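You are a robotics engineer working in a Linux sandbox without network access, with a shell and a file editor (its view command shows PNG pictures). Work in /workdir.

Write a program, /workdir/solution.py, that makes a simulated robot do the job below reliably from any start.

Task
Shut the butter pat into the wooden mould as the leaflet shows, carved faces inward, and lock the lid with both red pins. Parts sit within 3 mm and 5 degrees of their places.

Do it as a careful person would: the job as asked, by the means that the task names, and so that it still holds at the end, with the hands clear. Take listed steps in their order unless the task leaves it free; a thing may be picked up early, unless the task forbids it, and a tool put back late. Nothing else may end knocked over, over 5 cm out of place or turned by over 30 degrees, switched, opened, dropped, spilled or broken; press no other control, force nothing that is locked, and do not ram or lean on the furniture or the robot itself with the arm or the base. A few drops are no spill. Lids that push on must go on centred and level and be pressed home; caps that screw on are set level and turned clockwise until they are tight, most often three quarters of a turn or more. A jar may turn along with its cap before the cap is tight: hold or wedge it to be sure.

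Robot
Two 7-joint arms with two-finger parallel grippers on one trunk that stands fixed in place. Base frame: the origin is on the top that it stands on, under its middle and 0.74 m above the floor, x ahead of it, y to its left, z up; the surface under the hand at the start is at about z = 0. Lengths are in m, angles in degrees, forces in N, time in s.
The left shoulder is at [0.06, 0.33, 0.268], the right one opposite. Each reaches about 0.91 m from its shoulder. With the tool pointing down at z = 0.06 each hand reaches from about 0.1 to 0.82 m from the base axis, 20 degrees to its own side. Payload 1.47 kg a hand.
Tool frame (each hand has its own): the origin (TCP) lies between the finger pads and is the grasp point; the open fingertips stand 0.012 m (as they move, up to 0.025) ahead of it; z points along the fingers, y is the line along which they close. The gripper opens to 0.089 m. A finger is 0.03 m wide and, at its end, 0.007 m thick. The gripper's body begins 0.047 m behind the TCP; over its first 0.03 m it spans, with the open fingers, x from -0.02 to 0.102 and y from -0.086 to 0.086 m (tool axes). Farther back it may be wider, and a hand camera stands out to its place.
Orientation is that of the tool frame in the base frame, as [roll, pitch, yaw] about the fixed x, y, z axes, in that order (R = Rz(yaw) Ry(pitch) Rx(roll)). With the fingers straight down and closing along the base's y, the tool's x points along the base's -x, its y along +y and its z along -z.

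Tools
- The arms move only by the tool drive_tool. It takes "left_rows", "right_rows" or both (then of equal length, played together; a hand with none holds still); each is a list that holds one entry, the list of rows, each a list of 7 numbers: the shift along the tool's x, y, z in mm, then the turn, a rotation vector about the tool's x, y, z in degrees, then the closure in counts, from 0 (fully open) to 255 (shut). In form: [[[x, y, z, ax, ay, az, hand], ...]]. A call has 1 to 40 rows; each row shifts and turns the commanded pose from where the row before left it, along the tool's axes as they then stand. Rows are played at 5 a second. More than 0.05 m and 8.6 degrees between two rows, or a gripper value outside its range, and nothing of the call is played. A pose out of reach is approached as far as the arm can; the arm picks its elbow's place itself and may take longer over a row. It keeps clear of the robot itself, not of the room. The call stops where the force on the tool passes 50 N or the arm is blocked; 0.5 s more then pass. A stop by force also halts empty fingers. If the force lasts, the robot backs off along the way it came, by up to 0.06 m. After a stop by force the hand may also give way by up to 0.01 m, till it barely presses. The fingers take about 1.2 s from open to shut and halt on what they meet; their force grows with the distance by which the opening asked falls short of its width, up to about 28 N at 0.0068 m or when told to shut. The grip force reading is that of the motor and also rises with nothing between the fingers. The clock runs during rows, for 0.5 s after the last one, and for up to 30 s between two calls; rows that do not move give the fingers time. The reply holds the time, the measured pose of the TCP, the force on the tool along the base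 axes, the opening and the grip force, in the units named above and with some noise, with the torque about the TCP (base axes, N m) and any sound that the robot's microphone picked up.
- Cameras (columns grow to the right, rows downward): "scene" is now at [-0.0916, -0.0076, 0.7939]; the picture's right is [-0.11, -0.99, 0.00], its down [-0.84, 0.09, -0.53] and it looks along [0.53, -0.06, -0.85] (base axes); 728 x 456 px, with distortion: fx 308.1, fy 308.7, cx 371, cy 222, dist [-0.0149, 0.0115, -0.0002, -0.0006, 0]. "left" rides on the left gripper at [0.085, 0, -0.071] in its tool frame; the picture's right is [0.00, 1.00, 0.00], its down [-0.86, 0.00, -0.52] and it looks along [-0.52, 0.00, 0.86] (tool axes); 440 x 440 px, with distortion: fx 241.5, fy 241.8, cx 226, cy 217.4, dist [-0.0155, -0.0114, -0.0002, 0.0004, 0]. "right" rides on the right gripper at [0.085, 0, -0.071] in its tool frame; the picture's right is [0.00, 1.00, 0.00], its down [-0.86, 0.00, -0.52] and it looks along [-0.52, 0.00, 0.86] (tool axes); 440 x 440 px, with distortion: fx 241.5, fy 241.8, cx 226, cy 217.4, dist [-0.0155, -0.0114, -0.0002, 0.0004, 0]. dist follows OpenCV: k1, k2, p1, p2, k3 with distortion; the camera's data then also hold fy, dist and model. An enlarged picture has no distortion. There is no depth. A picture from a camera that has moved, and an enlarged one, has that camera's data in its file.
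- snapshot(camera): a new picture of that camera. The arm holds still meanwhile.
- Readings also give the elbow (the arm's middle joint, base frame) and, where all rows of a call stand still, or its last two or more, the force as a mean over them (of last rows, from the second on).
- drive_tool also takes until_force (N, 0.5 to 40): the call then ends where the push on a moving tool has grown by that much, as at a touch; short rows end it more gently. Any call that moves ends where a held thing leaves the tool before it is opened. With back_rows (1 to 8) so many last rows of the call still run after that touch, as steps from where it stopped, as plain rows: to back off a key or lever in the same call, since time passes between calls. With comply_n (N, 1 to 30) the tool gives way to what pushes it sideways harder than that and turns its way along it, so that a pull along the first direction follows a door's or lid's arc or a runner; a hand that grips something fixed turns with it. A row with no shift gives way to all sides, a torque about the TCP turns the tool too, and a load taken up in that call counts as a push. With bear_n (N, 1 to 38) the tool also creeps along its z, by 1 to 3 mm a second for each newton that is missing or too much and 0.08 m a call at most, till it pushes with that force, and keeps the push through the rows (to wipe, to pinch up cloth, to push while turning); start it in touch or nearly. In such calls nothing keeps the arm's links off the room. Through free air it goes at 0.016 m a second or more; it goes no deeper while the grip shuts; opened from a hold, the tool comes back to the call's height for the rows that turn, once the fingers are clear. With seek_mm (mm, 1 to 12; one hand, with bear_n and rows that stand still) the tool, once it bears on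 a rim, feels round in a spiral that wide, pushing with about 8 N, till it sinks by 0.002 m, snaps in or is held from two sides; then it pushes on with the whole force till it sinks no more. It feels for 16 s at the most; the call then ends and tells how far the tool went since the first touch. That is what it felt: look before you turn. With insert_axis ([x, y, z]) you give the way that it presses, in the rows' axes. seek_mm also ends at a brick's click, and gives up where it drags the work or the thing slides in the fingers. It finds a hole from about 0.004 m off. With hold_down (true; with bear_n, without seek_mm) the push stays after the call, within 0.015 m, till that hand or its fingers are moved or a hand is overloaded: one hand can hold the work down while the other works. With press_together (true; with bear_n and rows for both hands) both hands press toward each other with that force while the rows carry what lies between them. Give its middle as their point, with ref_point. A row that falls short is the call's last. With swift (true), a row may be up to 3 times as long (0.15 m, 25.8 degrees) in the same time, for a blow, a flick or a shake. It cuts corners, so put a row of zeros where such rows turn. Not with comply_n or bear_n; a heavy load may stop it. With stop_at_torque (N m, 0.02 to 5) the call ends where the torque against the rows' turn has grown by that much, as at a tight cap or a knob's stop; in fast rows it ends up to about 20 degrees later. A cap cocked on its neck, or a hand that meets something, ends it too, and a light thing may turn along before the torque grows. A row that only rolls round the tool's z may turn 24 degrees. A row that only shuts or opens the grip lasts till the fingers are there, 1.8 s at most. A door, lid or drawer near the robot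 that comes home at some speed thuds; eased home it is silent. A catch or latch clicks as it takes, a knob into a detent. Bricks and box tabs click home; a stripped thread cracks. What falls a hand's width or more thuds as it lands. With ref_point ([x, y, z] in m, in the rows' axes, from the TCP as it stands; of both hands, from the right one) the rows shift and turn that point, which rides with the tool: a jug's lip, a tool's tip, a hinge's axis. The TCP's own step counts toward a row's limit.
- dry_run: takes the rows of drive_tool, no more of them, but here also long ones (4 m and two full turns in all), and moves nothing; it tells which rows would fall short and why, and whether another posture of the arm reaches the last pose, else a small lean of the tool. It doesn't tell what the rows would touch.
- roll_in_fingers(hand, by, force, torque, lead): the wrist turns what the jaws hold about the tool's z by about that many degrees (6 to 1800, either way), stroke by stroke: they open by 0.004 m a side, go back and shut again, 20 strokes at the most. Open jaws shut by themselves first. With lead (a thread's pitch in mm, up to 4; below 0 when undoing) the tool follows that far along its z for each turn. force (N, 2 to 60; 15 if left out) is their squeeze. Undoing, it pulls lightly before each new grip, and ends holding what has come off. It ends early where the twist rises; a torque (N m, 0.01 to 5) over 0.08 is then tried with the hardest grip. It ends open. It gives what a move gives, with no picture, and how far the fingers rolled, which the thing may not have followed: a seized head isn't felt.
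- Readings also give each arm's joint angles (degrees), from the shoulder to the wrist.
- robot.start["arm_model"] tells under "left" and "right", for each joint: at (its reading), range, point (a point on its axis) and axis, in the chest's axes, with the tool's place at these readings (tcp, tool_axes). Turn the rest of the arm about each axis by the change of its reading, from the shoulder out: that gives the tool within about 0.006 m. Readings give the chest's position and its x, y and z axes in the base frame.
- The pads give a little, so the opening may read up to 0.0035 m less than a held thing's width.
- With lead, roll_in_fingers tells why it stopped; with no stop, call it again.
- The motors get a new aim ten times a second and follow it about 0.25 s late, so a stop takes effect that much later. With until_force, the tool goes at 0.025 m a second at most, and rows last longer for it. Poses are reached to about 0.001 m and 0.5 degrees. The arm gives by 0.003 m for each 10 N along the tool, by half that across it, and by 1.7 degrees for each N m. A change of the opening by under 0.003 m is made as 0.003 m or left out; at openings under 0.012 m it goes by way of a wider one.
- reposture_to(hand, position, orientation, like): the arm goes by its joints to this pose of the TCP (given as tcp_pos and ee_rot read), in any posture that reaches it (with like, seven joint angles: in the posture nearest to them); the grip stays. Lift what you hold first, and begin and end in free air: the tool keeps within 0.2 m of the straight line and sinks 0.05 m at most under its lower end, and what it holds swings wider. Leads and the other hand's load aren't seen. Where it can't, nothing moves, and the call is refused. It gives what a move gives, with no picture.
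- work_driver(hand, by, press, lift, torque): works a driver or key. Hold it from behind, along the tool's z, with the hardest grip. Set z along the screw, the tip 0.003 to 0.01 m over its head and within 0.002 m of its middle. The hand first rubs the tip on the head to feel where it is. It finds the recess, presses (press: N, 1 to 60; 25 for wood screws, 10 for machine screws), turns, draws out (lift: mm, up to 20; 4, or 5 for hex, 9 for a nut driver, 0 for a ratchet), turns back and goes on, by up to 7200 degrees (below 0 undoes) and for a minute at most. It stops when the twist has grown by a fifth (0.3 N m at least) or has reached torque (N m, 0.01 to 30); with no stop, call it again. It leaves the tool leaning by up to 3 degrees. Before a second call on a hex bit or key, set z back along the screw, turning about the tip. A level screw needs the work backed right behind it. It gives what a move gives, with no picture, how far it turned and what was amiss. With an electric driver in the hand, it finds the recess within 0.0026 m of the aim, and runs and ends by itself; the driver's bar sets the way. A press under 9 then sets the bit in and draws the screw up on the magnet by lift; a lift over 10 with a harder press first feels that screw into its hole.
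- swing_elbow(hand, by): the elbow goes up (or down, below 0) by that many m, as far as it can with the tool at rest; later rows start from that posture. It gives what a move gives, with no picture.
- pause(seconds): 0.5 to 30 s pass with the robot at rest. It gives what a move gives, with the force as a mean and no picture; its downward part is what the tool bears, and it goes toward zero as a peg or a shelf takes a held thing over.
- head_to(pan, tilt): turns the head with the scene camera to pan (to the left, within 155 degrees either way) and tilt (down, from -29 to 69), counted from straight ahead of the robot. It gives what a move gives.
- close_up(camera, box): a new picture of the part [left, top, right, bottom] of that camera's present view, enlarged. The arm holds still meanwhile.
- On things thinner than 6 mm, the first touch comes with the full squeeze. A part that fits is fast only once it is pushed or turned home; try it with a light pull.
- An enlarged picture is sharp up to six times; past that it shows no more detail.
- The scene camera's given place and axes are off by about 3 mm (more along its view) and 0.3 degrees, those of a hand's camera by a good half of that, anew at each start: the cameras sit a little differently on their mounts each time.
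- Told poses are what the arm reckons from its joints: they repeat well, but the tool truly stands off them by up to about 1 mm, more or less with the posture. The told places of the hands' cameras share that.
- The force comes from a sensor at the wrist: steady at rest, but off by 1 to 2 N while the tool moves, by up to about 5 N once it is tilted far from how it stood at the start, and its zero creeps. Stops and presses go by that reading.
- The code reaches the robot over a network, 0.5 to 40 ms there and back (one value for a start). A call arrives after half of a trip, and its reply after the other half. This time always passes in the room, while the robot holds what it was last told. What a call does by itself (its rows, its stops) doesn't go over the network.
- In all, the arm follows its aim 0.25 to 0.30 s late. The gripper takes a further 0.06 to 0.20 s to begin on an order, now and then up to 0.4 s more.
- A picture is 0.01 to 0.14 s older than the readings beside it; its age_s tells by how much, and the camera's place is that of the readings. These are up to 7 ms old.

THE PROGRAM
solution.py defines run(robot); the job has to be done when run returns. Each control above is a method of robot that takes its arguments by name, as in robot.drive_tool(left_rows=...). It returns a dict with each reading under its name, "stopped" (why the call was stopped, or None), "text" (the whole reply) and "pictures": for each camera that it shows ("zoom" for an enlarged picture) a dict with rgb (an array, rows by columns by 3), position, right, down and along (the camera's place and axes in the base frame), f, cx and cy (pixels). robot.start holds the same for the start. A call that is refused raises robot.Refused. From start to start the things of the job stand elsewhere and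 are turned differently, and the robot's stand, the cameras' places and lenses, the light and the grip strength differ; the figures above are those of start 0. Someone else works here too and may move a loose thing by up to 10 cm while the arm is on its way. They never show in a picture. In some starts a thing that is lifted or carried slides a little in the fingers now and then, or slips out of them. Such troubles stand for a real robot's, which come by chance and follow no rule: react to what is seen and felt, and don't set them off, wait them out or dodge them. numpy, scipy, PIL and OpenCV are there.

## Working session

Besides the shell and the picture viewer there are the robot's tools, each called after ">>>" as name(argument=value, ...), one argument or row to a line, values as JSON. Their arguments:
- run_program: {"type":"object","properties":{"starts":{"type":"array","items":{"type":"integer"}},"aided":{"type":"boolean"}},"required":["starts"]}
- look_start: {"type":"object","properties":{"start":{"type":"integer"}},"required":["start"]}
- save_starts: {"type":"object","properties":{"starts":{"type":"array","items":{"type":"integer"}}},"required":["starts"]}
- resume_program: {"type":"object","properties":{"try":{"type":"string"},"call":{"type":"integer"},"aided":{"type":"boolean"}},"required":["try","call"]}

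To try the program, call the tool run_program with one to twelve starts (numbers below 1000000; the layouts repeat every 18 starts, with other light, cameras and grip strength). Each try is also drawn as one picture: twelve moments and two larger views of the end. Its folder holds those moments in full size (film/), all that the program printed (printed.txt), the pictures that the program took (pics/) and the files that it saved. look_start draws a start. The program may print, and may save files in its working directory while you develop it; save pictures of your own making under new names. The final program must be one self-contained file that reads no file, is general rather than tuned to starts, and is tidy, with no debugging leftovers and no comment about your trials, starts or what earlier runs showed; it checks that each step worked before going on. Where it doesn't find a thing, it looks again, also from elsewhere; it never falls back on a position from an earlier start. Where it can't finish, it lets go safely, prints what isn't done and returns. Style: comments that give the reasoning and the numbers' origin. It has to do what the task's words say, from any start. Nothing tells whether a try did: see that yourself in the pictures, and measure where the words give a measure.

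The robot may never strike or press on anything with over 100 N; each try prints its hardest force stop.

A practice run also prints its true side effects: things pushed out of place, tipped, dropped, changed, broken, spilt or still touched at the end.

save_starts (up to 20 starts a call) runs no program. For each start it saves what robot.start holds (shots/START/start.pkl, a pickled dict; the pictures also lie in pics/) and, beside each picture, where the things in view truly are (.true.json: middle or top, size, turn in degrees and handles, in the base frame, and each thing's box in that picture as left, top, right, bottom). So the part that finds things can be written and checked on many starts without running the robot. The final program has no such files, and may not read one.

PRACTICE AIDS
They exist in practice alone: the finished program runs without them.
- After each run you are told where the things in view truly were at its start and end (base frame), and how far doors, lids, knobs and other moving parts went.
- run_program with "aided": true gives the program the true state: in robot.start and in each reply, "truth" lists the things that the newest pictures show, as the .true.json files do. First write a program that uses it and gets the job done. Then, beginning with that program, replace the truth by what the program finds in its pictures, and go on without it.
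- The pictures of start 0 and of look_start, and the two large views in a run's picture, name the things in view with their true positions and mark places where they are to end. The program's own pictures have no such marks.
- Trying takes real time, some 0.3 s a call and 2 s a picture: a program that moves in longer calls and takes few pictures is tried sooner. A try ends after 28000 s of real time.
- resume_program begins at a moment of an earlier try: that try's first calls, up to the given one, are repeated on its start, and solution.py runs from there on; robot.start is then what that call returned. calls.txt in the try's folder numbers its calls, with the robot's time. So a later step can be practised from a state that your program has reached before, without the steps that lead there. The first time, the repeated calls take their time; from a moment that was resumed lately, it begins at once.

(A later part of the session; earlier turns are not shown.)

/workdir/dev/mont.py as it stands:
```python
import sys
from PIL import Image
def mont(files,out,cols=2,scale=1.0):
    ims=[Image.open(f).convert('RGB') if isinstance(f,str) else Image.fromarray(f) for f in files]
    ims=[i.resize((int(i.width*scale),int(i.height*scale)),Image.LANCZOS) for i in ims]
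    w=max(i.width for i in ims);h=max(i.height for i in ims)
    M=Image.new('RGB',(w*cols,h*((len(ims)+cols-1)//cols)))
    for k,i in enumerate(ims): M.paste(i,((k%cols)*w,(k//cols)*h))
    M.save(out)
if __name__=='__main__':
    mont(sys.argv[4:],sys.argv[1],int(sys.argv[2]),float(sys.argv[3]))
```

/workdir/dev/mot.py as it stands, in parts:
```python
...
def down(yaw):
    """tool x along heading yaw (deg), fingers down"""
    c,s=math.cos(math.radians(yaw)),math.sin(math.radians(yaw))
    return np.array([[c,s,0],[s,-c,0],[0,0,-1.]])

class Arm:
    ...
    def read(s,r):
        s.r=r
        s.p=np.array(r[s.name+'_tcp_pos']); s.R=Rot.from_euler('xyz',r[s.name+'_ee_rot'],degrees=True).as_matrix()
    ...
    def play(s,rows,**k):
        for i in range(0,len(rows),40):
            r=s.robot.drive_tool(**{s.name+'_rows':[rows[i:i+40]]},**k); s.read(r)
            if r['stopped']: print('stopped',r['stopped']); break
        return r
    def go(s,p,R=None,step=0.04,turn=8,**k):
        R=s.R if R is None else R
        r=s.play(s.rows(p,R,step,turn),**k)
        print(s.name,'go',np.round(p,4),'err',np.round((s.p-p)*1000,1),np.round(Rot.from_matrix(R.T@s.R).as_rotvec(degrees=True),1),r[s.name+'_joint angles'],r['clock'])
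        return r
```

View /workdir/pics/a.png

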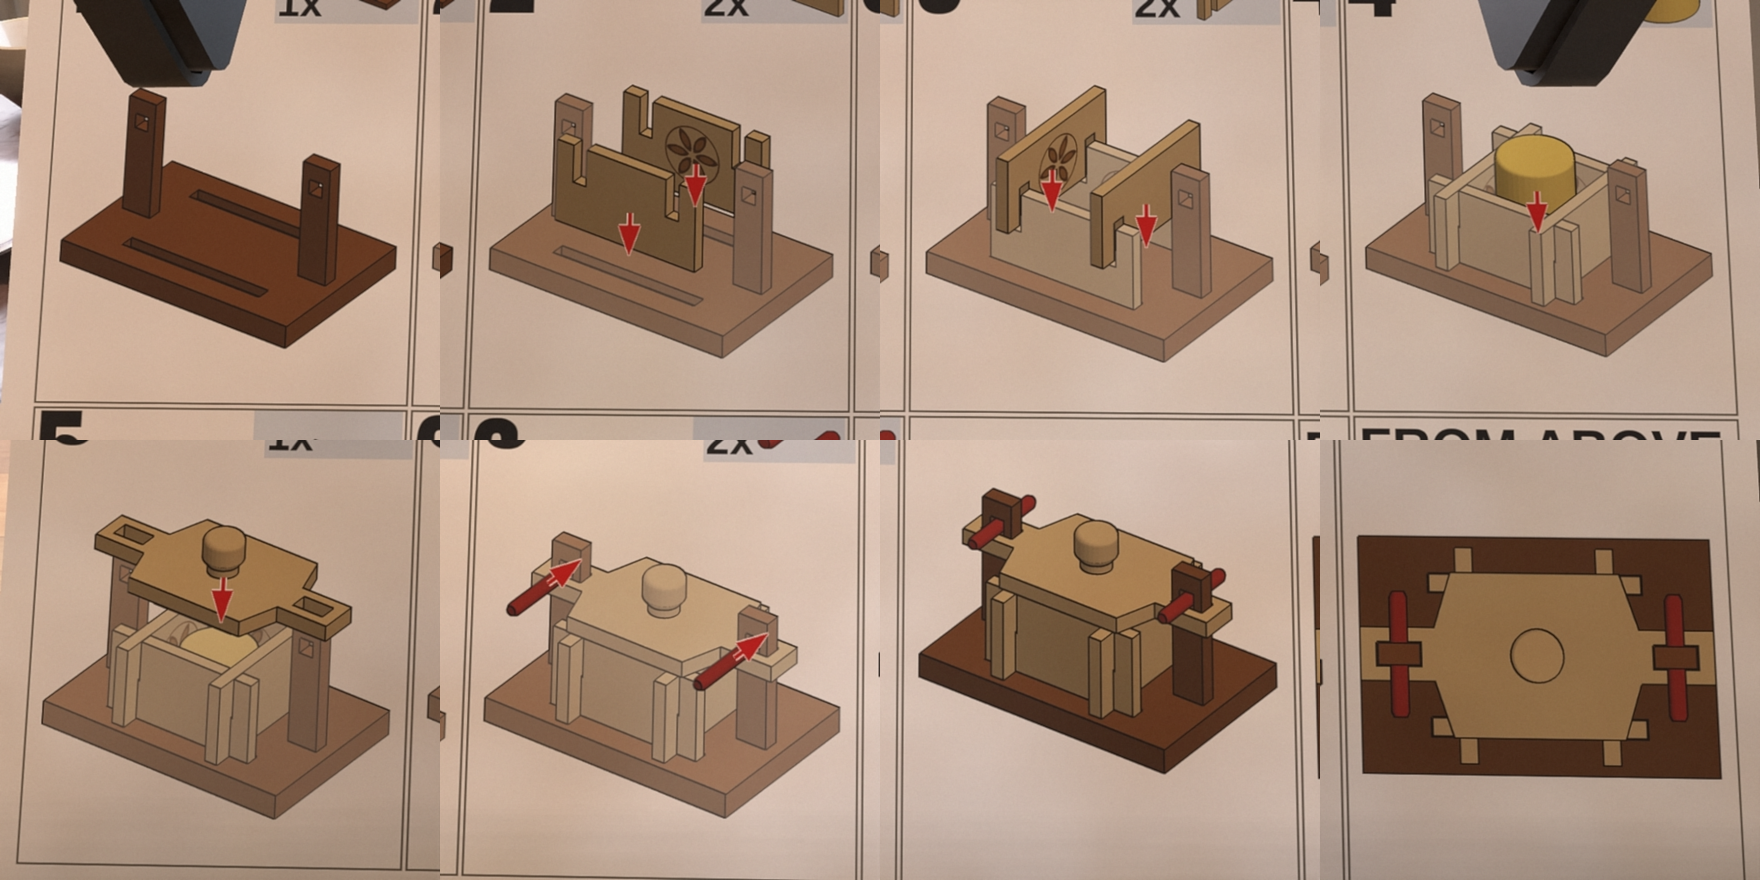

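View /workdir/pics/b.png

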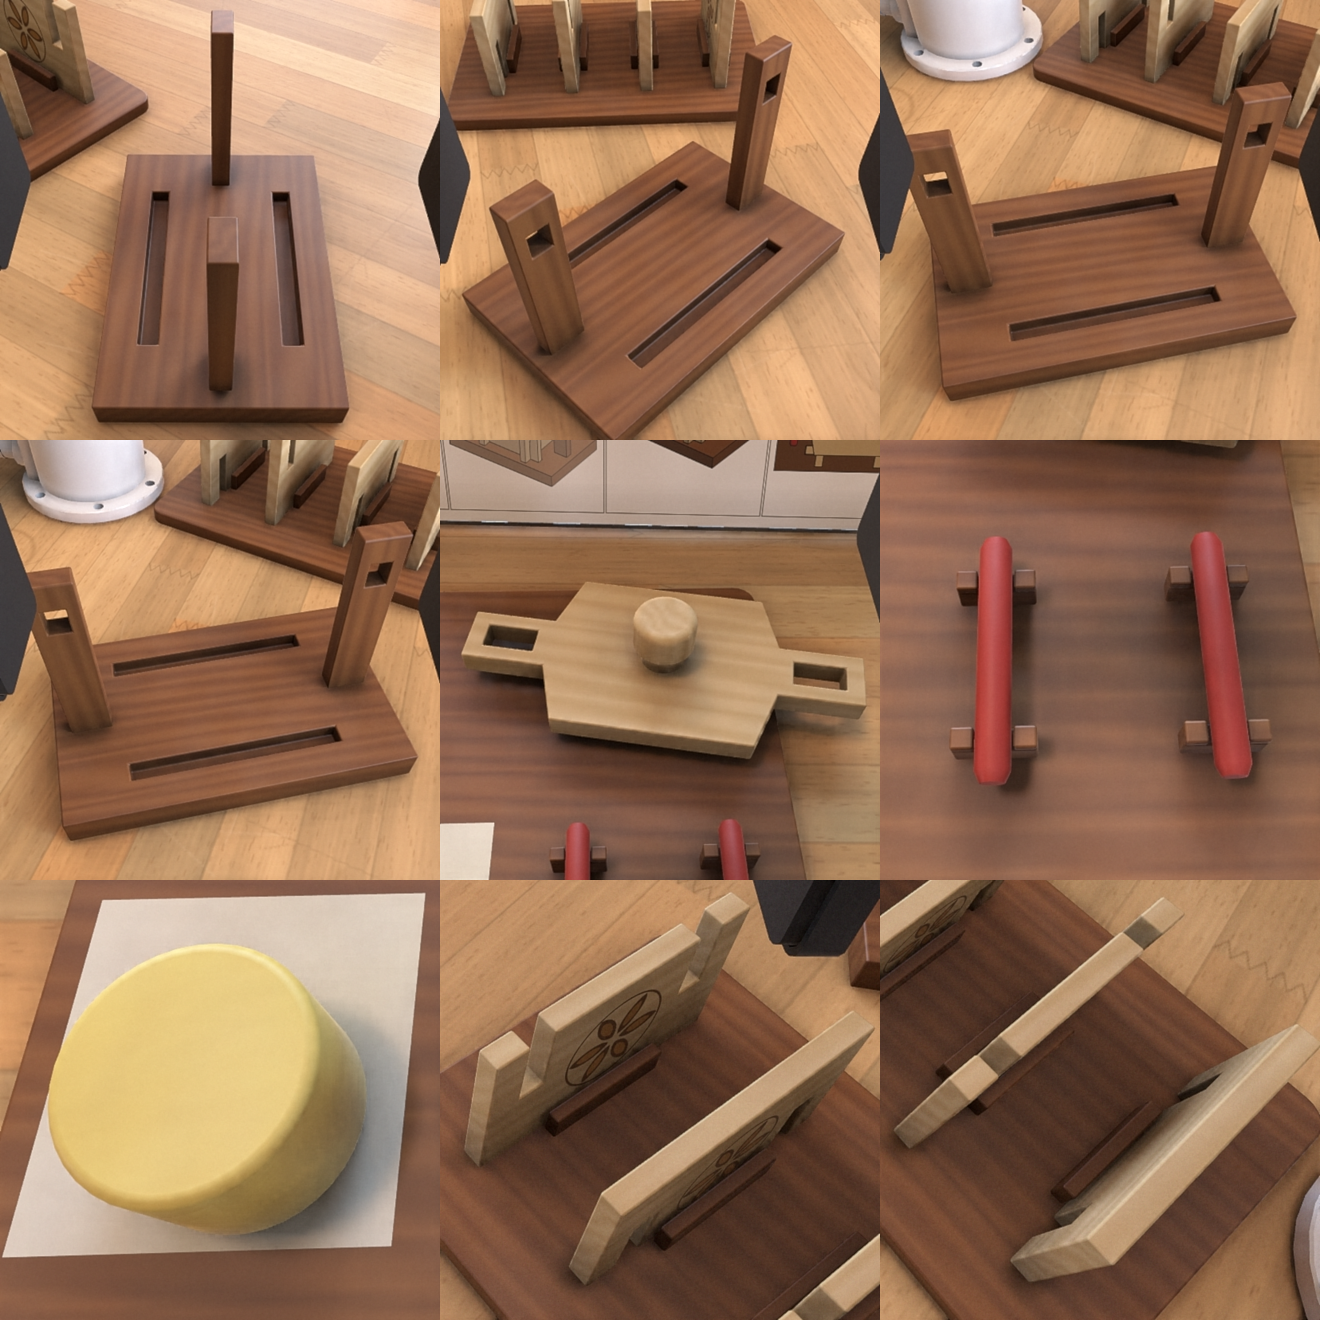

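```bash
cd /workdir; cat > dev/kin.py <<'E'
import numpy as np, math
from scipy.spatial.transform import Rotation as Rot

def turn(axis, ang):
    """rotation matrices about unit axis (..,3) by ang (..) rad"""
    axis=np.asarray(axis,float); ang=np.asarray(ang,float)
    return Rot.from_rotvec((axis*ang[...,None]).reshape(-1,3)).as_matrix().reshape(np.broadcast_shapes(axis.shape[:-1],ang.shape)+(3,3))

class Kin:
    def __init__(s,start,name):
        m=start['arm_model'][name]
        o=np.array(start['chest position']); C=np.array(start['chest axes']).T
        s.q0=np.radians(m['at']); s.lim=np.radians(m['range'])
        s.pt=np.array(m['point'])@C.T+o; s.ax=np.array(m['axis'])@C.T
        s.ax/=np.linalg.norm(s.ax,axis=1)[:,None]
        s.tcp=C@np.array(m['tcp'])+o; s.R=Rot.from_matrix(C@np.array(m['tool_axes']).T).as_matrix()
    def frames(s,q):
        R=np.eye(3);t=np.zeros(3);out=[]
        for i in range(7):
            Ri=Rot.from_rotvec(s.ax[i]*(q[i]-s.q0[i])).as_matrix()
            t=t+R@(s.pt[i]-Ri@s.pt[i]); R=R@Ri; out.append((R,t))
        return out
    def fk(s,q):
        R,t=s.frames(q)[-1]; return R@s.tcp+t,R@s.R
E
python3 - <<'E'
import sys; sys.path.insert(0,'dev')
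from kin import *
import pickle
np.set_printoptions(precision=4,suppress=True)
for st in (0,1,13):
  d=pickle.load(open(f'shots/{st}/start.pkl','rb'))
  for n in ('left','right'):
    k=Kin(d,n); q=np.zeros(7); F=k.frames(q)
    print(st,n,np.degrees(k.lim).round().tolist())
    for i,(R,t) in enumerate(F): print('  ',R@k.pt[i]+t,R@k.ax[i])
    print(k.fk(q)[0],k.fk(q)[1].T.round(3).tolist())
E
```

```text
0 left [[-175.0, 175.0], [-116.0, 118.0], [-175.0, 175.0], [-3.0, 181.0], [-175.0, 175.0], [-95.0, 178.0], [-175.0, 175.0]]
   [0.0601 0.3301 0.268 ] [ 0.  0. -1.]
   [0.0601 0.3301 0.268 ] [0.0001 1.     0.    ]
   [0.0601 0.3301 0.561 ] [ 0. -0. -1.]
   [0.1125 0.3301 0.561 ] [0.0002 1.     0.    ]
   [0.035  0.3301 0.9035] [ 0.  0. -1.]
   [0.035  0.3301 0.9035] [0.0001 1.     0.    ]
   [-0.041   0.3301  1.0004] [-0.  0. -1.]
[-0.041   0.3301  1.1502] [[-1.0, 0.0, 0.0], [-0.0, -1.0, -0.0], [0.0, -0.0, 1.0]]
0 right [[-175.0, 175.0], [-116.0, 118.0], [-175.0, 175.0], [-3.0, 181.0], [-175.0, 175.0], [-95.0, 178.0], [-175.0, 175.0]]
   [ 0.0599 -0.3299  0.268 ] [0. 0. 1.]
   [ 0.0599 -0.3299  0.268 ] [0.0002 1.     0.    ]
   [ 0.0599 -0.3299  0.561 ] [-0.  0.  1.]
   [ 0.1125 -0.3299  0.561 ] [ 0.0002  1.     -0.    ]
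   [ 0.035  -0.3299  0.9034] [-0.0001  0.0001  1.    ]
   [ 0.035  -0.3299  0.9034] [ 0.0001  1.     -0.    ]
   [-0.041  -0.3298  1.0004] [-0.0001  0.0001  1.    ]
[-0.041  -0.3299  1.1502] [[-1.0, 0.0, -0.0], [-0.0, -1.0, 0.0], [-0.0, 0.0, 1.0]]
1 left [[-175.0, 175.0], [-116.0, 118.0], [-175.0, 175.0], [-3.0, 181.0], [-175.0, 175.0], [-95.0, 178.0], [-175.0, 175.0]]
   [0.0599 0.3299 0.2679] [ 0.  0. -1.]
   [0.0599 0.3299 0.2679] [0.0004 1.     0.    ]
   [0.06   0.3298 0.5609] [ 0.0001 -0.     -1.    ]
   [0.1125 0.3298 0.5609] [0.0004 1.     0.    ]
   [0.0349 0.3299 0.9034] [ 0.      0.0001 -1.    ]
   [0.0349 0.3299 0.9034] [0.0005 1.     0.0001]
   [-0.0411  0.3298  1.0005] [ 0.  0. -1.]
[-0.041   0.3298  1.1503] [[-1.0, 0.0, -0.0], [-0.0, -1.0, -0.0], [-0.0, -0.0, 1.0]]
1 right [[-175.0, 175.0], [-116.0, 118.0], [-175.0, 175.0], [-3.0, 181.0], [-175.0, 175.0], [-95.0, 178.0], [-175.0, 175.0]]
   [ 0.0597 -0.3301  0.2679] [0. 0. 1.]
   [ 0.0597 -0.3301  0.2679] [0.0004 1.     0.    ]
   [ 0.0596 -0.3301  0.5609] [0.0001 0.     1.    ]
   [ 0.1122 -0.3302  0.5609] [0.0003 1.     0.    ]
   [ 0.0347 -0.3301  0.9034] [ 0.0001 -0.0001  1.    ]
   [ 0.0347 -0.3301  0.9034] [0.0004 1.     0.0001]
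   [-0.0412 -0.3301  1.0005] [ 0.0001 -0.      1.    ]
[-0.0412 -0.3301  1.1503] [[-1.0, 0.0, 0.0], [-0.0, -1.0, -0.0], [0.0, -0.0, 1.0]]
13 left [[-175.0, 175.0], [-116.0, 118.0], [-175.0, 175.0], [-3.0, 181.0], [-175.0, 175.0], [-95.0, 178.0], [-175.0, 175.0]]
   [0.0601 0.3301 0.2682] [ 0.  0. -1.]
   [0.0601 0.3301 0.2682] [-0.  1. -0.]
   [0.0601 0.3301 0.5613] [-0. -0. -1.]
   [0.1125 0.3301 0.5612] [0. 1. 0.]
   [0.0351 0.3301 0.9038] [-0.0001  0.     -1.    ]
   [0.0351 0.3301 0.9038] [ 0.0001  1.     -0.0001]
   [-0.0409  0.3301  1.0008] [-0.0002 -0.     -1.    ]
[-0.0409  0.3301  1.1506] [[-1.0, 0.0, 0.0], [-0.0, -1.0, 0.0], [0.0, 0.0, 1.0]]
13 right [[-175.0, 175.0], [-116.0, 118.0], [-175.0, 175.0], [-3.0, 181.0], [-175.0, 175.0], [-95.0, 178.0], [-175.0, 175.0]]
   [ 0.0601 -0.3299  0.2682] [0. 0. 1.]
   [ 0.0601 -0.3299  0.2682] [-0.  1.  0.]
   [ 0.0601 -0.3299  0.5612] [0. 0. 1.]
   [ 0.1126 -0.3299  0.5612] [ 0.  1. -0.]
   [ 0.0352 -0.3299  0.9037] [-0.0001  0.0001  1.    ]
   [ 0.0352 -0.3299  0.9037] [ 0.0001  1.     -0.0001]
   [-0.0409 -0.3298  1.0007] [-0.0001  0.0001  1.    ]
[-0.0409 -0.3298  1.1505] [[-1.0, -0.0, -0.0], [0.0, -1.0, 0.0], [-0.0, 0.0, 1.0]]
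```

```bash
cd /workdir; cat > dev/kin.py <<'E'
import numpy as np, math
from scipy.spatial.transform import Rotation as Rot
def rz(a):
    c,s=np.cos(a),np.sin(a);o=np.zeros_like(c)
    return np.stack([c,-s,o,s,c,o,o,o,o+1],-1).reshape(np.shape(a)+(3,3))
def ry(a):
    c,s=np.cos(a),np.sin(a);o=np.zeros_like(c)
    return np.stack([c,o,s,o,o+1,o,-s,o,c],-1).reshape(np.shape(a)+(3,3))
def wrap(a): return (a+np.pi)%(2*np.pi)-np.pi
UP=np.array([.0525,0,.293]);FORE=np.array([-.0775,0,.3425]);HAND=np.array([-.076,0,.247]);FLIP=np.diag([-1.,-1,1])
LIM=np.radians([[-175,175],[-116,118],[-175,175],[-3,181],[-175,175],[-95,178],[-175,175]])
class Kin:
    def __init__(s,name):
        s.S=np.array([.06,.33 if name=='left' else -.33,.268]); s.sg=np.array([-1,1,-1,1,-1,1,-1.]) if name=='left' else np.ones(7)
    def frames(s,q):
        q=np.asarray(q)*s.sg;R=[rz(q[...,0])]
        for i in range(1,7): R.append(R[-1]@(ry if i%2 else rz)(q[...,i]))
        E=s.S+R[2]@UP;W=E+R[3]@FORE
        return R,E,W,W+R[5]@HAND
    def fk(s,q):
        R,E,W,p=s.frames(q);return p,R[6]@FLIP
    def ik(s,p,R,q7=np.radians(np.arange(-174,175,2.))):
        R6=R@FLIP@rz(-q7);d=p-R6@HAND-s.S
        c=((d*d).sum(1)-UP@UP-FORE@FORE)/(2*np.linalg.norm(UP)*np.linalg.norm(FORE))
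        q4=np.arccos(np.clip(c,-1,1))+math.atan2(UP[0],UP[2])-math.atan2(FORE[0],FORE[2])
        v4=ry(-q4)@UP+FORE;v6=np.einsum('nji,nj->ni',R6,d)
        k=v4[:,2]/np.hypot(v6[:,0],v6[:,2]);ok=(abs(c)<1)&(abs(k)<1);out=[]
        for sg in (1,-1):
            q6=np.arctan2(-v6[:,0],v6[:,2])+sg*np.arccos(np.clip(k,-1,1))
            v5=np.einsum('nij,nj->ni',ry(q6),v6)
            q5=np.arctan2(v4[:,1],v4[:,0])-np.arctan2(v5[:,1],v5[:,0])
            R3=R6@ry(-q6)@rz(-q5)@ry(-q4)
            for t in (1,-1):
                q2=t*np.arccos(np.clip(R3[:,2,2],-1,1))
                q1=np.arctan2(t*R3[:,1,2],t*R3[:,0,2]);q3=np.arctan2(t*R3[:,2,1],-t*R3[:,2,0])
                out.append(np.stack([wrap(q1),q2,wrap(q3),q4,wrap(q5),wrap(q6),q7],1)[ok])
        q=np.concatenate(out)*s.sg
        return q[((q>LIM[:,0])&(q<LIM[:,1])).all(1)]
    def jac(s,q):
        R,E,W,p=s.frames(q);J=np.zeros((6,7))
        for i,o in enumerate([s.S,s.S,s.S,E,W,W,p]):
            a=R[i][:,1 if i%2 else 2]*s.sg[i];J[:3,i]=np.cross(a,p-o);J[3:,i]=a
        return J
    def follow(s,q,p,R):
        q=np.array(q,float)
        for _ in range(30):
            a,A=s.fk(q);e=np.r_[p-a,Rot.from_matrix(R@A.T).as_rotvec()]
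            if abs(e).max()<1e-6:break
            e*=min(1,.02/np.linalg.norm(e[:3]+1e-12),.1/np.linalg.norm(e[3:]+1e-12))
            J=s.jac(q);q+=J.T@np.linalg.solve(J@J.T+1e-6*np.eye(6),e)
        return q
E
python3 - <<'E'
import sys; sys.path.insert(0,'dev')
from kin import *
import pickle,time
np.set_printoptions(precision=4,suppress=True)
d=pickle.load(open(f'shots/1/start.pkl','rb'))
for n in ('left','right'):
    k=Kin(n);q=np.radians(d['arm_model'][n]['at']);p,R=k.fk(q);print(p,d[n+'_tcp_pos'],Rot.from_matrix(R).as_euler('xyz',degrees=True))
    t=time.time();Q=k.ik(p,R);print(time.time()-t,len(Q),abs(k.fk(Q)[0]-p).max(),np.degrees(abs(Q-q).max(1).min()))
E
cat dev/mot.py dev/kin.py > solution.py; cat >> solution.py <<'E'
import time
def show(a,tag=''):
    print(tag,a.r['clock'],a.r[a.name+'_tcp_pos'],a.r[a.name+'_ee_rot'],a.r[a.name+'_joint angles'],a.r[a.name+'_opening'],a.r[a.name+'_finger_force'],a.r['stopped'])
def rep(a,q):
    k=Kin(a.name);p,R=k.fk(q)
    t=time.time()
    try:
        a.read(a.robot.reposture_to(hand=a.name,position=p.tolist(),orientation=Rot.from_matrix(R).as_euler('xyz',degrees=True).tolist(),like=np.degrees(q).tolist()))
    except a.robot.Refused as e: print('refused',e)
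    print('want',p.round(4),np.degrees(q).round(1),'real s',round(time.time()-t,1));show(a,'  got')
def best(a,p,R,j3=0):
    Q=Kin(a.name).ik(np.array(p),R); c=abs(Q[:,2]-np.radians(j3))+0.3*abs(Q[:,4])+.1*abs(Q[:,0]); return Q[np.argmin(c)]
def run(robot):
    L,R=Arm(robot,'left'),Arm(robot,'right')
    rep(R,best(R,[.35,-.15,.32],down(90)))
    print(R.r['text'][:200], R.r['text'][-300:])
    R.read(robot.pause(seconds=.5));show(R,'pause')
    R.play([[0,0,0,0,0,0,0]]*5);show(R,'still')
    for i in range(2):
        R.play([[0,0,25,0,0,0,0]]*4);show(R,'down')
        R.read(robot.pause(seconds=.5));show(R,'pause')
        R.play([[0,0,-25,0,0,0,0]]*4);show(R,'up')
    rep(R,best(R,[.35,-.15,.32],down(90),j3=-60))
    R.play([[0,0,0,0,0,0,0]]*5);show(R,'still')
    for i in range(2):
        R.play([[0,0,25,0,0,0,0]]*4);show(R,'down')
        R.play([[0,0,-25,0,0,0,0]]*4);show(R,'up')
    for i in range(4):
        R.play([[.3,0,0,0,0,0,0]]);show(R,'tiny')
    # look at the left gripper
    rep(L,best(L,[.40,.22,.2],down(0)))
    for tag,hd in (('a',0),('b',90)):
        L.go([.40,.22,.2],down(hd))
        if hd==0:
            Rl=Rot.from_euler('z',90,degrees=True).as_matrix()@Rot.from_euler('y',-70,degrees=True).as_matrix()@down(180)
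            Q=Kin('right').ik(np.array([.40,-0.0,.33]),Rl);q=np.radians(R.r['right_joint angles']); rep(R,Q[np.argmin(abs(Q-q).sum(1))])
        for g in ((0,) if hd==0 else (0,60,100,140,180,210,228,255)):
            L.grip=g;L.play([[0,0,0,0,0,0,g]]*3);show(L,f'grip {g}')
            r=robot.close_up(camera='right',box=[110,60,340,290])
        if hd==0:
            L.grip=228;L.play([[0,0,0,0,0,0,228]]*8);show(L,f'grip'); robot.close_up(camera='right',box=[110,60,340,290])
    for g in (255,228,200,170,100,0):
        L.grip=g;L.play([[0,0,0,0,0,0,g]]);show(L,f'grip {g}');robot.snapshot(camera='left')
E
```

```text
[0.379  0.2662 0.2999] [0.379, 0.266, 0.3002] [-179.9952    0.0453  179.9823]
0.0007543563842773438 299 4.996003610813204e-16 0.21157714133732478
[ 0.4547 -0.0875  0.2511] [0.4545, -0.0877, 0.2513] [179.9751   0.0083 179.9512]
0.0006263256072998047 178 3.885780586188048e-15 18.61574916840352
```

>>> run_program(
  starts=[1],
)

```text
start 1: the program ran to its end; ended at 60 s after 55 calls; force stops 0; side effects: none; picture: runs/004_start1/film.png
truly, at the start (base frame, m): butter mould base middle [0.255, 0.103, 0.058], turned 31.0 degrees; tall carved side middle [0.361, 0.339, 0.044], turned -101.0 degrees; low carved side middle [0.302, 0.35, 0.04], turned -101.0 degrees; tall carved side middle [0.243, 0.362, 0.044], turned -101.0 degrees; low carved side middle [0.185, 0.374, 0.04], turned -101.0 degrees; butter pat middle [0.181, -0.175, 0.033], turned 62.0 degrees; mould lid middle [0.322, -0.288, 0.035], turned 81.0 degrees; locking pin middle [0.197, -0.251, 0.027], turned -88.0 degrees; locking pin middle [0.199, -0.316, 0.027], turned -88.0 degrees; butter mould leaflet middle [0.552, -0.258, 0.133], turned -91.0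 degrees; slotted rack middle [0.273, 0.356, 0.011], turned -101.0 degrees; butter board middle [0.261, -0.229, 0.013], turned -88.0 degrees
truly, at the end (base frame, m): butter mould base middle [0.255, 0.103, 0.058], turned 31.0 degrees; tall carved side middle [0.361, 0.339, 0.044], turned -101.0 degrees; low carved side middle [0.302, 0.35, 0.04], turned -101.0 degrees; tall carved side middle [0.243, 0.362, 0.044], turned -101.0 degrees; low carved side middle [0.185, 0.374, 0.04], turned -101.0 degrees; butter pat middle [0.181, -0.175, 0.033], turned 62.0 degrees; mould lid middle [0.322, -0.288, 0.035], turned 81.0 degrees; locking pin middle [0.197, -0.251, 0.027], turned -88.0 degrees; locking pin middle [0.199, -0.316, 0.027], turned -88.0 degrees; slotted rack middle [0.273, 0.356, 0.011], turned -101.0 degrees; butter mould leaflet middle [0.552, -0.258, 0.133], turned -91.0 degrees; butter board middle [0.261, -0.229, 0.013], turned -88.0 degrees
820e+01 -2.000e+01 -2.000e-01  1.417e+02 -1.000e-01  5.830e+01
  1.800e+01] real s 9.3
  got 28.6 [0.3996, 0.2201, 0.2] [-179.8, -0.1, 0.0] [18.3, -20.1, -0.2, 141.8, -0.3, 58.2, 18.2] 0.0887 0.0 None
left go [0.4  0.22 0.2 ] err [0.6 0.3 0. ] [-0.3  0.1  0.1] [18.3, -20.0, -0.6, 141.8, 0.1, 58.0, 17.6] 29.4
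want [0.4  0.   0.33] [ 96.9 -44.6 -60.  143.7  47.7  24.8  82. ] real s 6.9
  got 32.2 [0.3999, -0.0002, 0.3297] [179.5, 70.2, -90.5] [95.3, -42.5, -59.0, 143.3, 51.8, 26.6, 79.2] 0.0887 0.0 None
grip 0 33.4 [0.4005, 0.2202, 0.2] [179.7, -0.1, -0.1] [18.3, -20.0, -0.6, 141.8, 0.1, 58.0, 17.7] 0.0887 0.0 None
grip 36.6 [0.4005, 0.2202, 0.2] [179.7, -0.1, -0.1] [18.3, -20.0, -0.6, 141.8, 0.1, 58.0, 17.6] 0.0099 0.1 None
left go [0.4  0.22 0.2 ] err [ 0.3 -0.4 -0.4] [ 0.3 -0.  -0.1] [4.1, -20.1, 12.9, 141.4, 5.3, 58.7, 103.6] 39.6
grip 0 42.0 [0.4005, 0.2198, 0.1997] [-179.7, 0.0, 90.1] [4.1, -20.1, 12.9, 141.4, 5.3, 58.7, 103.6] 0.0887 0.1 None
grip 60 43.6 [0.4005, 0.2198, 0.1996] [-179.7, 0.0, 90.1] [4.1, -20.1, 12.9, 141.4, 5.3, 58.7, 103.6] 0.0679 0.1 None
grip 100 45.2 [0.4005, 0.2198, 0.1996] [-179.7, 0.0, 90.1] [4.1, -20.1, 12.9, 141.4, 5.3, 58.7, 103.6] 0.0539 0.1 None
grip 140 46.9 [0.4005, 0.2198, 0.1996] [-179.7, 0.0, 90.1] [4.1, -20.1, 12.9, 141.4, 5.3, 58.7, 103.6] 0.04 0.0 None
grip 180 48.5 [0.4005, 0.2198, 0.1995] [-179.7, 0.0, 90.1] [4.1, -20.1, 12.9, 141.4, 5.3, 58.7, 103.6] 0.0261 0.0 None
grip 210 50.1 [0.4005, 0.2198, 0.1995] [-179.7, 0.0, 90.1] [4.1, -20.1, 12.9, 141.4, 5.3, 58.7, 103.6] 0.0159 0.1 None
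grip 228 51.5 [0.4005, 0.2199, 0.2003] [-179.7, 0.0, 90.1] [4.1, -20.2, 12.9, 141.3, 5.3, 58.8, 103.6] 0.0099 0.1 None
grip 255 52.9 [0.4005, 0.2198, 0.2003] [-179.7, 0.0, 90.1] [4.1, -20.2, 12.9, 141.3, 5.3, 58.8, 103.6] 0.0 22.4 None
grip 255 53.8 [0.4005, 0.2198, 0.2003] [-179.7, 0.0, 90.1] [4.1, -20.2, 12.9, 141.3, 5.3, 58.8, 103.6] 0.0 22.1 None
grip 228 55.0 [0.4005, 0.2199, 0.2002] [-179.7, 0.0, 90.1] [4.1, -20.2, 12.9, 141.3, 5.3, 58.8, 103.6] 0.0099 0.0 None
grip 200 56.0 [0.4004, 0.2198, 0.2002] [-179.7, 0.0, 90.1] [4.1, -20.2, 12.9, 141.3, 5.3, 58.8, 103.6] 0.0188 0.0 None
grip 170 57.0 [0.4004, 0.2199, 0.2001] [-179.7, 0.0, 90.1] [4.1, -20.2, 12.9, 141.3, 5.3, 58.8, 103.6] 0.0299 0.0 None
grip 100 58.2 [0.4004, 0.2199, 0.2001] [-179.7, 0.0, 90.1] [4.1, -20.1, 12.9, 141.3, 5.3, 58.8, 103.6] 0.0539 0.1 None
grip 0 59.6 [0.4004, 0.2198, 0.2001] [-179.7, 0.0, 90.1] [4.1, -20.1, 12.9, 141.3, 5.3, 58.8, 103.6] 0.0887 0.0 None
```

```bash
cd /workdir; head -60 runs/004_start1/printed.txt | cut -c1-220; python3 dev/mont.py pics/a.png 4 1 $(ls runs/004_start1/pics/*zoom.png | sed -n '1p;2p;3p;5p;6p;7p;9p;10p')  $(ls runs/004_start1/pics/*left.png | sed -n '2p;3p;5p;6p'); ls runs/004_start1/pics/*.png | xargs -n1 basename | tr '\n' ' '
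```

```text
want [ 0.35 -0.15  0.32] [ 32.3 -26.9  -0.4 127.3  -0.2  79.5 -58. ] real s 6.5
  got 2.6 [0.3497, -0.1502, 0.3196] [-179.9, 0.0, 89.9] [32.1, -26.9, -0.3, 127.4, -0.1, 79.6, -58.0] 0.0887 0.1 None
clock: 2.6
left_tcp_pos: [0.379, 0.266, 0.3002]
left_ee_rot: [-180.0, 0.0, 180.0]
left_wrist_force: [-0.2, 0.0, 0.0]
left_wrist_torque: [0.0, -0.03, 0.0]
left_opening: 0.0887
left_finger_force: 0.1
le 3, 0.01, 0.01]
right_opening: 0.0887
right_finger_force: 0.1
right_joint angles: [32.1, -26.9, -0.3, 127.4, -0.1, 79.6, -58.0]
right_elbow: [-0.0121, -0.376, 0.5529]
chest position: [-0.0002, -0.0001, 0.2679]
chest axes: [[1.0, 0.0, 0.0], [0.0, 1.0, 0.0], [0.0, 0.0, 1.0]]
head pan, tilt: [1.2, 61.2]
pause 3.6 [0.35, -0.1499, 0.3199] [-179.9, 0.0, 90.0] [32.1, -26.8, -0.3, 127.3, -0.1, 79.6, -58.1] 0.0887 0.0 None
still 5.2 [0.35, -0.1499, 0.3199] [-179.9, 0.0, 90.0] [32.1, -26.8, -0.3, 127.3, -0.1, 79.6, -58.1] 0.0887 0.0 None
down 6.5 [0.3501, -0.1497, 0.2197] [-179.9, 0.0, 90.0] [31.9, -24.4, -0.1, 142.0, 0.0, 62.5, -58.1] 0.0887 0.1 None
pause 7.6 [0.3499, -0.1498, 0.2199] [-179.9, 0.0, 90.0] [32.0, -24.5, -0.2, 142.0, 0.0, 62.5, -58.1] 0.0887 0.1 None
up 8.9 [0.3497, -0.1506, 0.3203] [-179.9, 0.0, 90.0] [31.8, -27.0, 0.0, 127.4, 0.0, 79.6, -58.2] 0.0887 0.1 None
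down 10.3 [0.3499, -0.1499, 0.2202] [-179.9, 0.0, 90.0] [31.7, -24.5, 0.2, 142.0, 0.1, 62.6, -58.2] 0.0887 0.2 None
pause 11.3 [0.3497, -0.15, 0.22] [-179.9, 0.0, 90.0] [31.7, -24.6, 0.1, 142.1, 0.1, 62.6, -58.2] 0.0887 0.1 None
up 12.7 [0.3494, -0.1506, 0.3198] [-179.9, 0.0, 90.0] [31.5, -27.0, 0.2, 127.5, 0.2, 79.5, -58.3] 0.0887 0.0 None
want [ 0.35 -0.15  0.32] [103.1 -48.6 -47.2 124.8 -33.4  92.3 -24. ] real s 5.4
  got 14.8 [0.3505, -0.1498, 0.3197] [-180.0, -0.2, 90.1] [99.2, -45.8, -45.9, 125.3, -30.9, 90.1, -26.9] 0.0887 0.0 None
still 16.4 [0.3504, -0.1499, 0.32] [179.9, -0.2, 90.1] [99.0, -45.8, -45.8, 125.3, -30.9, 90.0, -26.9] 0.0887 0.1 None
down 17.7 [0.3501, -0.1501, 0.2194] [-179.9, 0.0, 90.1] [98.1, -46.6, -54.4, 139.5, -37.4, 75.7, -25.1] 0.0887 0.0 None
up 19.1 [0.3496, -0.1497, 0.3208] [180.0, -0.2, 90.2] [99.1, -45.8, -45.7, 125.2, -30.8, 90.2, -26.9] 0.0887 0.0 None
down 20.5 [0.3503, -0.1496, 0.2197] [-179.9, 0.0, 90.1] [98.2, -46.6, -54.4, 139.4, -37.4, 75.7, -25.0] 0.0887 0.0 None
up 21.8 [0.3499, -0.1499, 0.3199] [-180.0, -0.1, 90.1] [99.2, -45.8, -45.8, 125.3, -30.9, 90.2, -26.8] 0.0887 0.2 None
tiny 22.6 [0.3501, -0.1499, 0.3197] [-179.9, -0.1, 90.1] [99.2, -45.7, -45.9, 125.3, -30.9, 90.2, -26.8] 0.0887 0.1 None
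tiny 23.4 [0.35, -0.1499, 0.3197] [-179.9, -0.1, 90.1] [99.2, -45.8, -45.9, 125.3, -30.9, 90.2, -26.8] 0.0887 0.1 None
tiny 24.1 [0.35, -0.1489, 0.3198] [-179.9, -0.1, 90.1] [99.3, -45.6, -45.9, 125.2, -30.8, 90.1, -26.8] 0.0887 0.0 None
tiny 24.9 [0.35, -0.149, 0.3198] [-179.9, -0.1, 90.1] [99.3, -45.6, -45.9, 125.2, -30.8, 90.1, -26.8] 0.0887 0.2 None
want [0.4  0.22 0.2 ] [ 1.820e+01 -2.000e+01 -2.000e-01  1.417e+02 -1.000e-01  5.830e+01
  1.800e+01] real s 9.3
  got 28.6 [0.3996, 0.2201, 0.2] [-179.8, -0.1, 0.0] [18.3, -20.1, -0.2, 141.8, -0.3, 58.2, 18.2] 0.0887 0.0 None
left go [0.4  0.22 0.2 ] err [0.6 0.3 0. ] [-0.3  0.1  0.1] [18.3, -20.0, -0.6, 141.8, 0.1, 58.0, 17.6] 29.4
want [0.4  0.   0.33] [ 96.9 -44.6 -60.  143.7  47.7  24.8  82. ] real s 6.9
  got 32.2 [0.3999, -0.0002, 0.3297] [179.5, 70.2, -90.5] [95.3, -42.5, -59.0, 143.3, 51.8, 26.6, 79.2] 0.0887 0.0 None
grip 0 33.4 [0.4005, 0.2202, 0.2] [179.7, -0.1, -0.1] [18.3, -20.0, -0.6, 141.8, 0.1, 58.0, 17.7] 0.0887 0.0 None
grip 36.6 [0.4005, 0.2202, 0.2] [179.7, -0.1, -0.1] [18.3, -20.0, -0.6, 141.8, 0.1, 58.0, 17.6] 0.0099 0.1 None
left go [0.4  0.22 0.2 ] err [ 0.3 -0.4 -0.4] [ 0.3 -0.  -0.1] [4.1, -20.1, 12.9, 141.4, 5.3, 58.7, 103.6] 39.6
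grip 0 42.0 [0.4005, 0.2198, 0.1997] [-179.7, 0.0, 90.1] [4.1, -20.1, 12.9, 141.4, 5.3, 58.7, 103.6] 0.0887 0.1 None
grip 60 43.6 [0.4005, 0.2198, 0.1996] [-179.7, 0.0, 90.1] [4.1, -20.1, 12.9, 141.4, 5.3, 58.7, 103.6] 0.0679 0.1 None
grip 100 45.2 [0.4005, 0.2198, 0.1996] [-179.7, 0.0, 90.1] [4.1, -20.1, 12.9, 141.4, 5.3, 58.7, 103.6] 0.0539 0.1 None
grip 140 46.9 [0.4005, 0.2198, 0.1996] [-179.7, 0.0, 90.1] [4.1, -20.1, 12.9, 141.4, 5.3, 58.7, 103.6] 0.04 0.0 None
grip 180 48.5 [0.4005, 0.2198, 0.1995] [-179.7, 0.0, 90.1] [4.1, -20.1, 12.9, 141.4, 5.3, 58.7, 103.6] 0.0261 0.0 None
grip 210 50.1 [0.4005, 0.2198, 0.1995] [-179.7, 0.0, 90.1] [4.1, -20.1, 12.9, 141.4, 5.3, 58.7, 103.6] 0.0159 0.1 None
grip 228 51.5 [0.4005, 0.2199, 0.2003] [-179.7, 0.0, 90.1] [4.1, -20.2, 12.9, 141.3, 5.3, 58.8, 103.6] 0.0099 0.1 None
grip 255 52.9 [0.4005, 0.2198, 0.2003] [-179.7, 0.0, 90.1] [4.1, -20.2, 12.9, 141.3, 5.3, 58.8, 103.6] 0.0 22.4 None
grip 255 53.8 [0.4005, 0.2198, 0.2003] [-179.7, 0.0, 90.1] [4.1, -20.2, 12.9, 141.3, 5.3, 58.8, 103.6] 0.0 22.1 None
grip 228 55.0 [0.4005, 0.2199, 0.2002] [-179.7, 0.0, 90.1] [4.1, -20.2, 12.9, 141.3, 5.3, 58.8, 103.6] 0.0099 0.0 None
grip 200 56.0 [0.4004, 0.2198, 0.2002] [-179.7, 0.0, 90.1] [4.1, -20.2, 12.9, 141.3, 5.3, 58.8, 103.6] 0.0188 0.0 None
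grip 170 57.0 [0.4004, 0.2199, 0.2001] [-179.7, 0.0, 90.1] [4.1, -20.2, 12.9, 141.3, 5.3, 58.8, 103.6] 0.0299 0.0 None
grip 100 58.2 [0.4004, 0.2199, 0.2001] [-179.7, 0.0, 90.1] [4.1, -20.1, 12.9, 141.3, 5.3, 58.8, 103.6] 0.0539 0.1 None
grip 0 59.6 [0.4004, 0.2198, 0.2001] [-179.7, 0.0, 90.1] [4.1, -20.1, 12.9, 141.3, 5.3, 58.8, 103.6] 0.0887 0.0 None
000_left.png 000_right.png 000_scene.png 029_zoom.png 032_zoom.png 036_zoom.png 038_zoom.png 040_zoom.png 042_zoom.png 045_zoom.png 047_zoom.png 049_zoom.png 051_zoom.png 054_left.png 056_left.png 058_left.png 060_left.png 062_left.png 065_left.png 
```

View /workdir/pics/a.png

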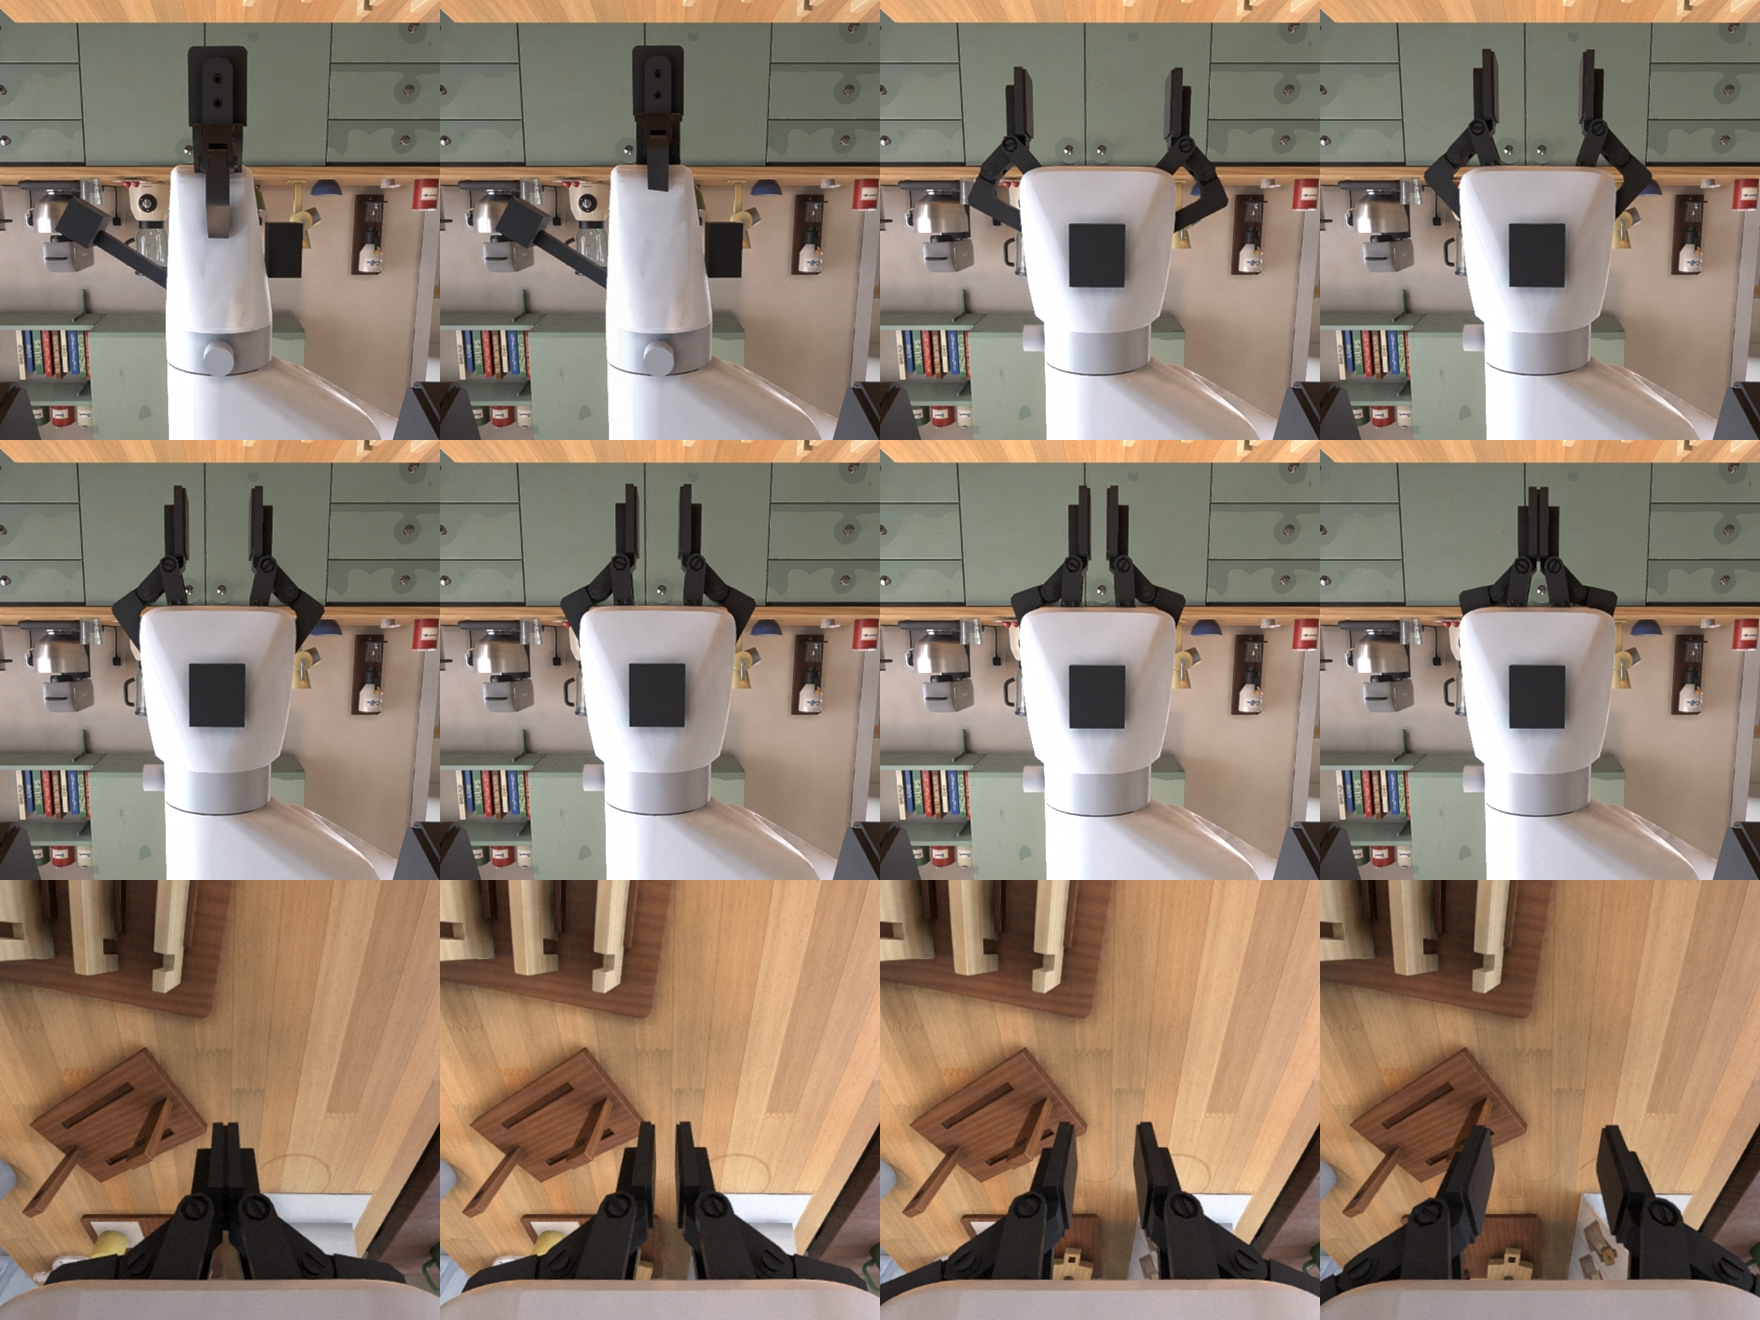

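```bash
cd /workdir; cat > dev/rect.py <<'E'
import numpy as np, cv2, json
from PIL import Image
def load(f):
    c=json.load(open(f.replace('.png','.json'))); c['rgb']=np.array(Image.open(f).convert('RGB'))
    for k in ('position','right','down','along'): c[k]=np.array(c[k],float)
    return c
def proj(c,P):
    d=P-c['position']; z=d@c['along']; x=d@c['right']/z; y=d@c['down']/z
    if 'dist' in c:
        k1,k2,p1,p2,k3=c['dist']; r=x*x+y*y; g=1+r*(k1+r*(k2+r*k3))
        x,y=x*g+2*p1*x*y+p2*(r+2*x*x),y*g+p1*(r+2*y*y)+2*p2*x*y
    return np.stack([c['cx']+c['f']*x,c['cy']+c.get('fy',c['f'])*y],-1)
def rect(c,o,ex,ey,xr,yr,s=4,grid=10,gamma=1):
    """image of the plane o+x ex+y ey (mm), y up"""
    xs=np.arange(xr[0]*s,xr[1]*s)/s; ys=np.arange(yr[1]*s,yr[0]*s,-1)/s
    P=np.array(o)+(xs[None,:,None]*np.array(ex)+ys[:,None,None]*np.array(ey))/1000
    uv=proj(c,P).astype(np.float32)
    im=cv2.remap(c['rgb'],uv[...,0],uv[...,1],cv2.INTER_CUBIC)
    im=(255*(im/255.)**gamma).astype(np.uint8)
    if grid:
        ov=im.copy()
        for x in range(-300,300,grid):
            if xr[0]<x<xr[1]:
                u=int((x-xr[0])*s); cv2.line(ov,(u,0),(u,im.shape[0]),(0,255,255),1)
                if x%(2*grid)==0: cv2.putText(im,str(x),(u+1,10),0,.35,(255,255,0),1);cv2.putText(ov,str(x),(u+1,10),0,.35,(255,255,0),1)
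            if yr[0]<x<yr[1]:
                v=int((yr[1]-x)*s); cv2.line(ov,(0,v),(im.shape[1],v),(0,255,255),1)
                if x%(2*grid)==0: cv2.putText(im,str(x),(1,v-1),0,.35,(255,255,0),1);cv2.putText(ov,str(x),(1,v-1),0,.35,(255,255,0),1)
        im=cv2.addWeighted(im,.7,ov,.3,0)
    return im
E
python3 - <<'E'
import sys; sys.path.insert(0,'dev')
from rect import *; from mont import mont
D='runs/004_start1/pics/'
ims=[]
for f in ('036','040','045','049'):
    ims.append(rect(load(D+f+'_zoom.png'),[.4005,.2198-.008,.1997],[1,0,0],[0,0,1],(-10,95),(-35,110),s=4,gamma=.6))
mont(ims,'pics/a.png',4)
ims=[rect(load(D+'032_zoom.png'),[.4005,.2202-.01,.2],[1,0,0],[0,0,1],(-70,120),(-35,190),s=3,gamma=.6),rect(load(D+'049_zoom.png'),[.4005,.2198-.015,.2003],[1,0,0],[0,0,1],(-30,30),(-30,37),s=10,gamma=.5,grid=5)]
mont(ims,'pics/b.png',2)
E
```

```text
(no output)
```

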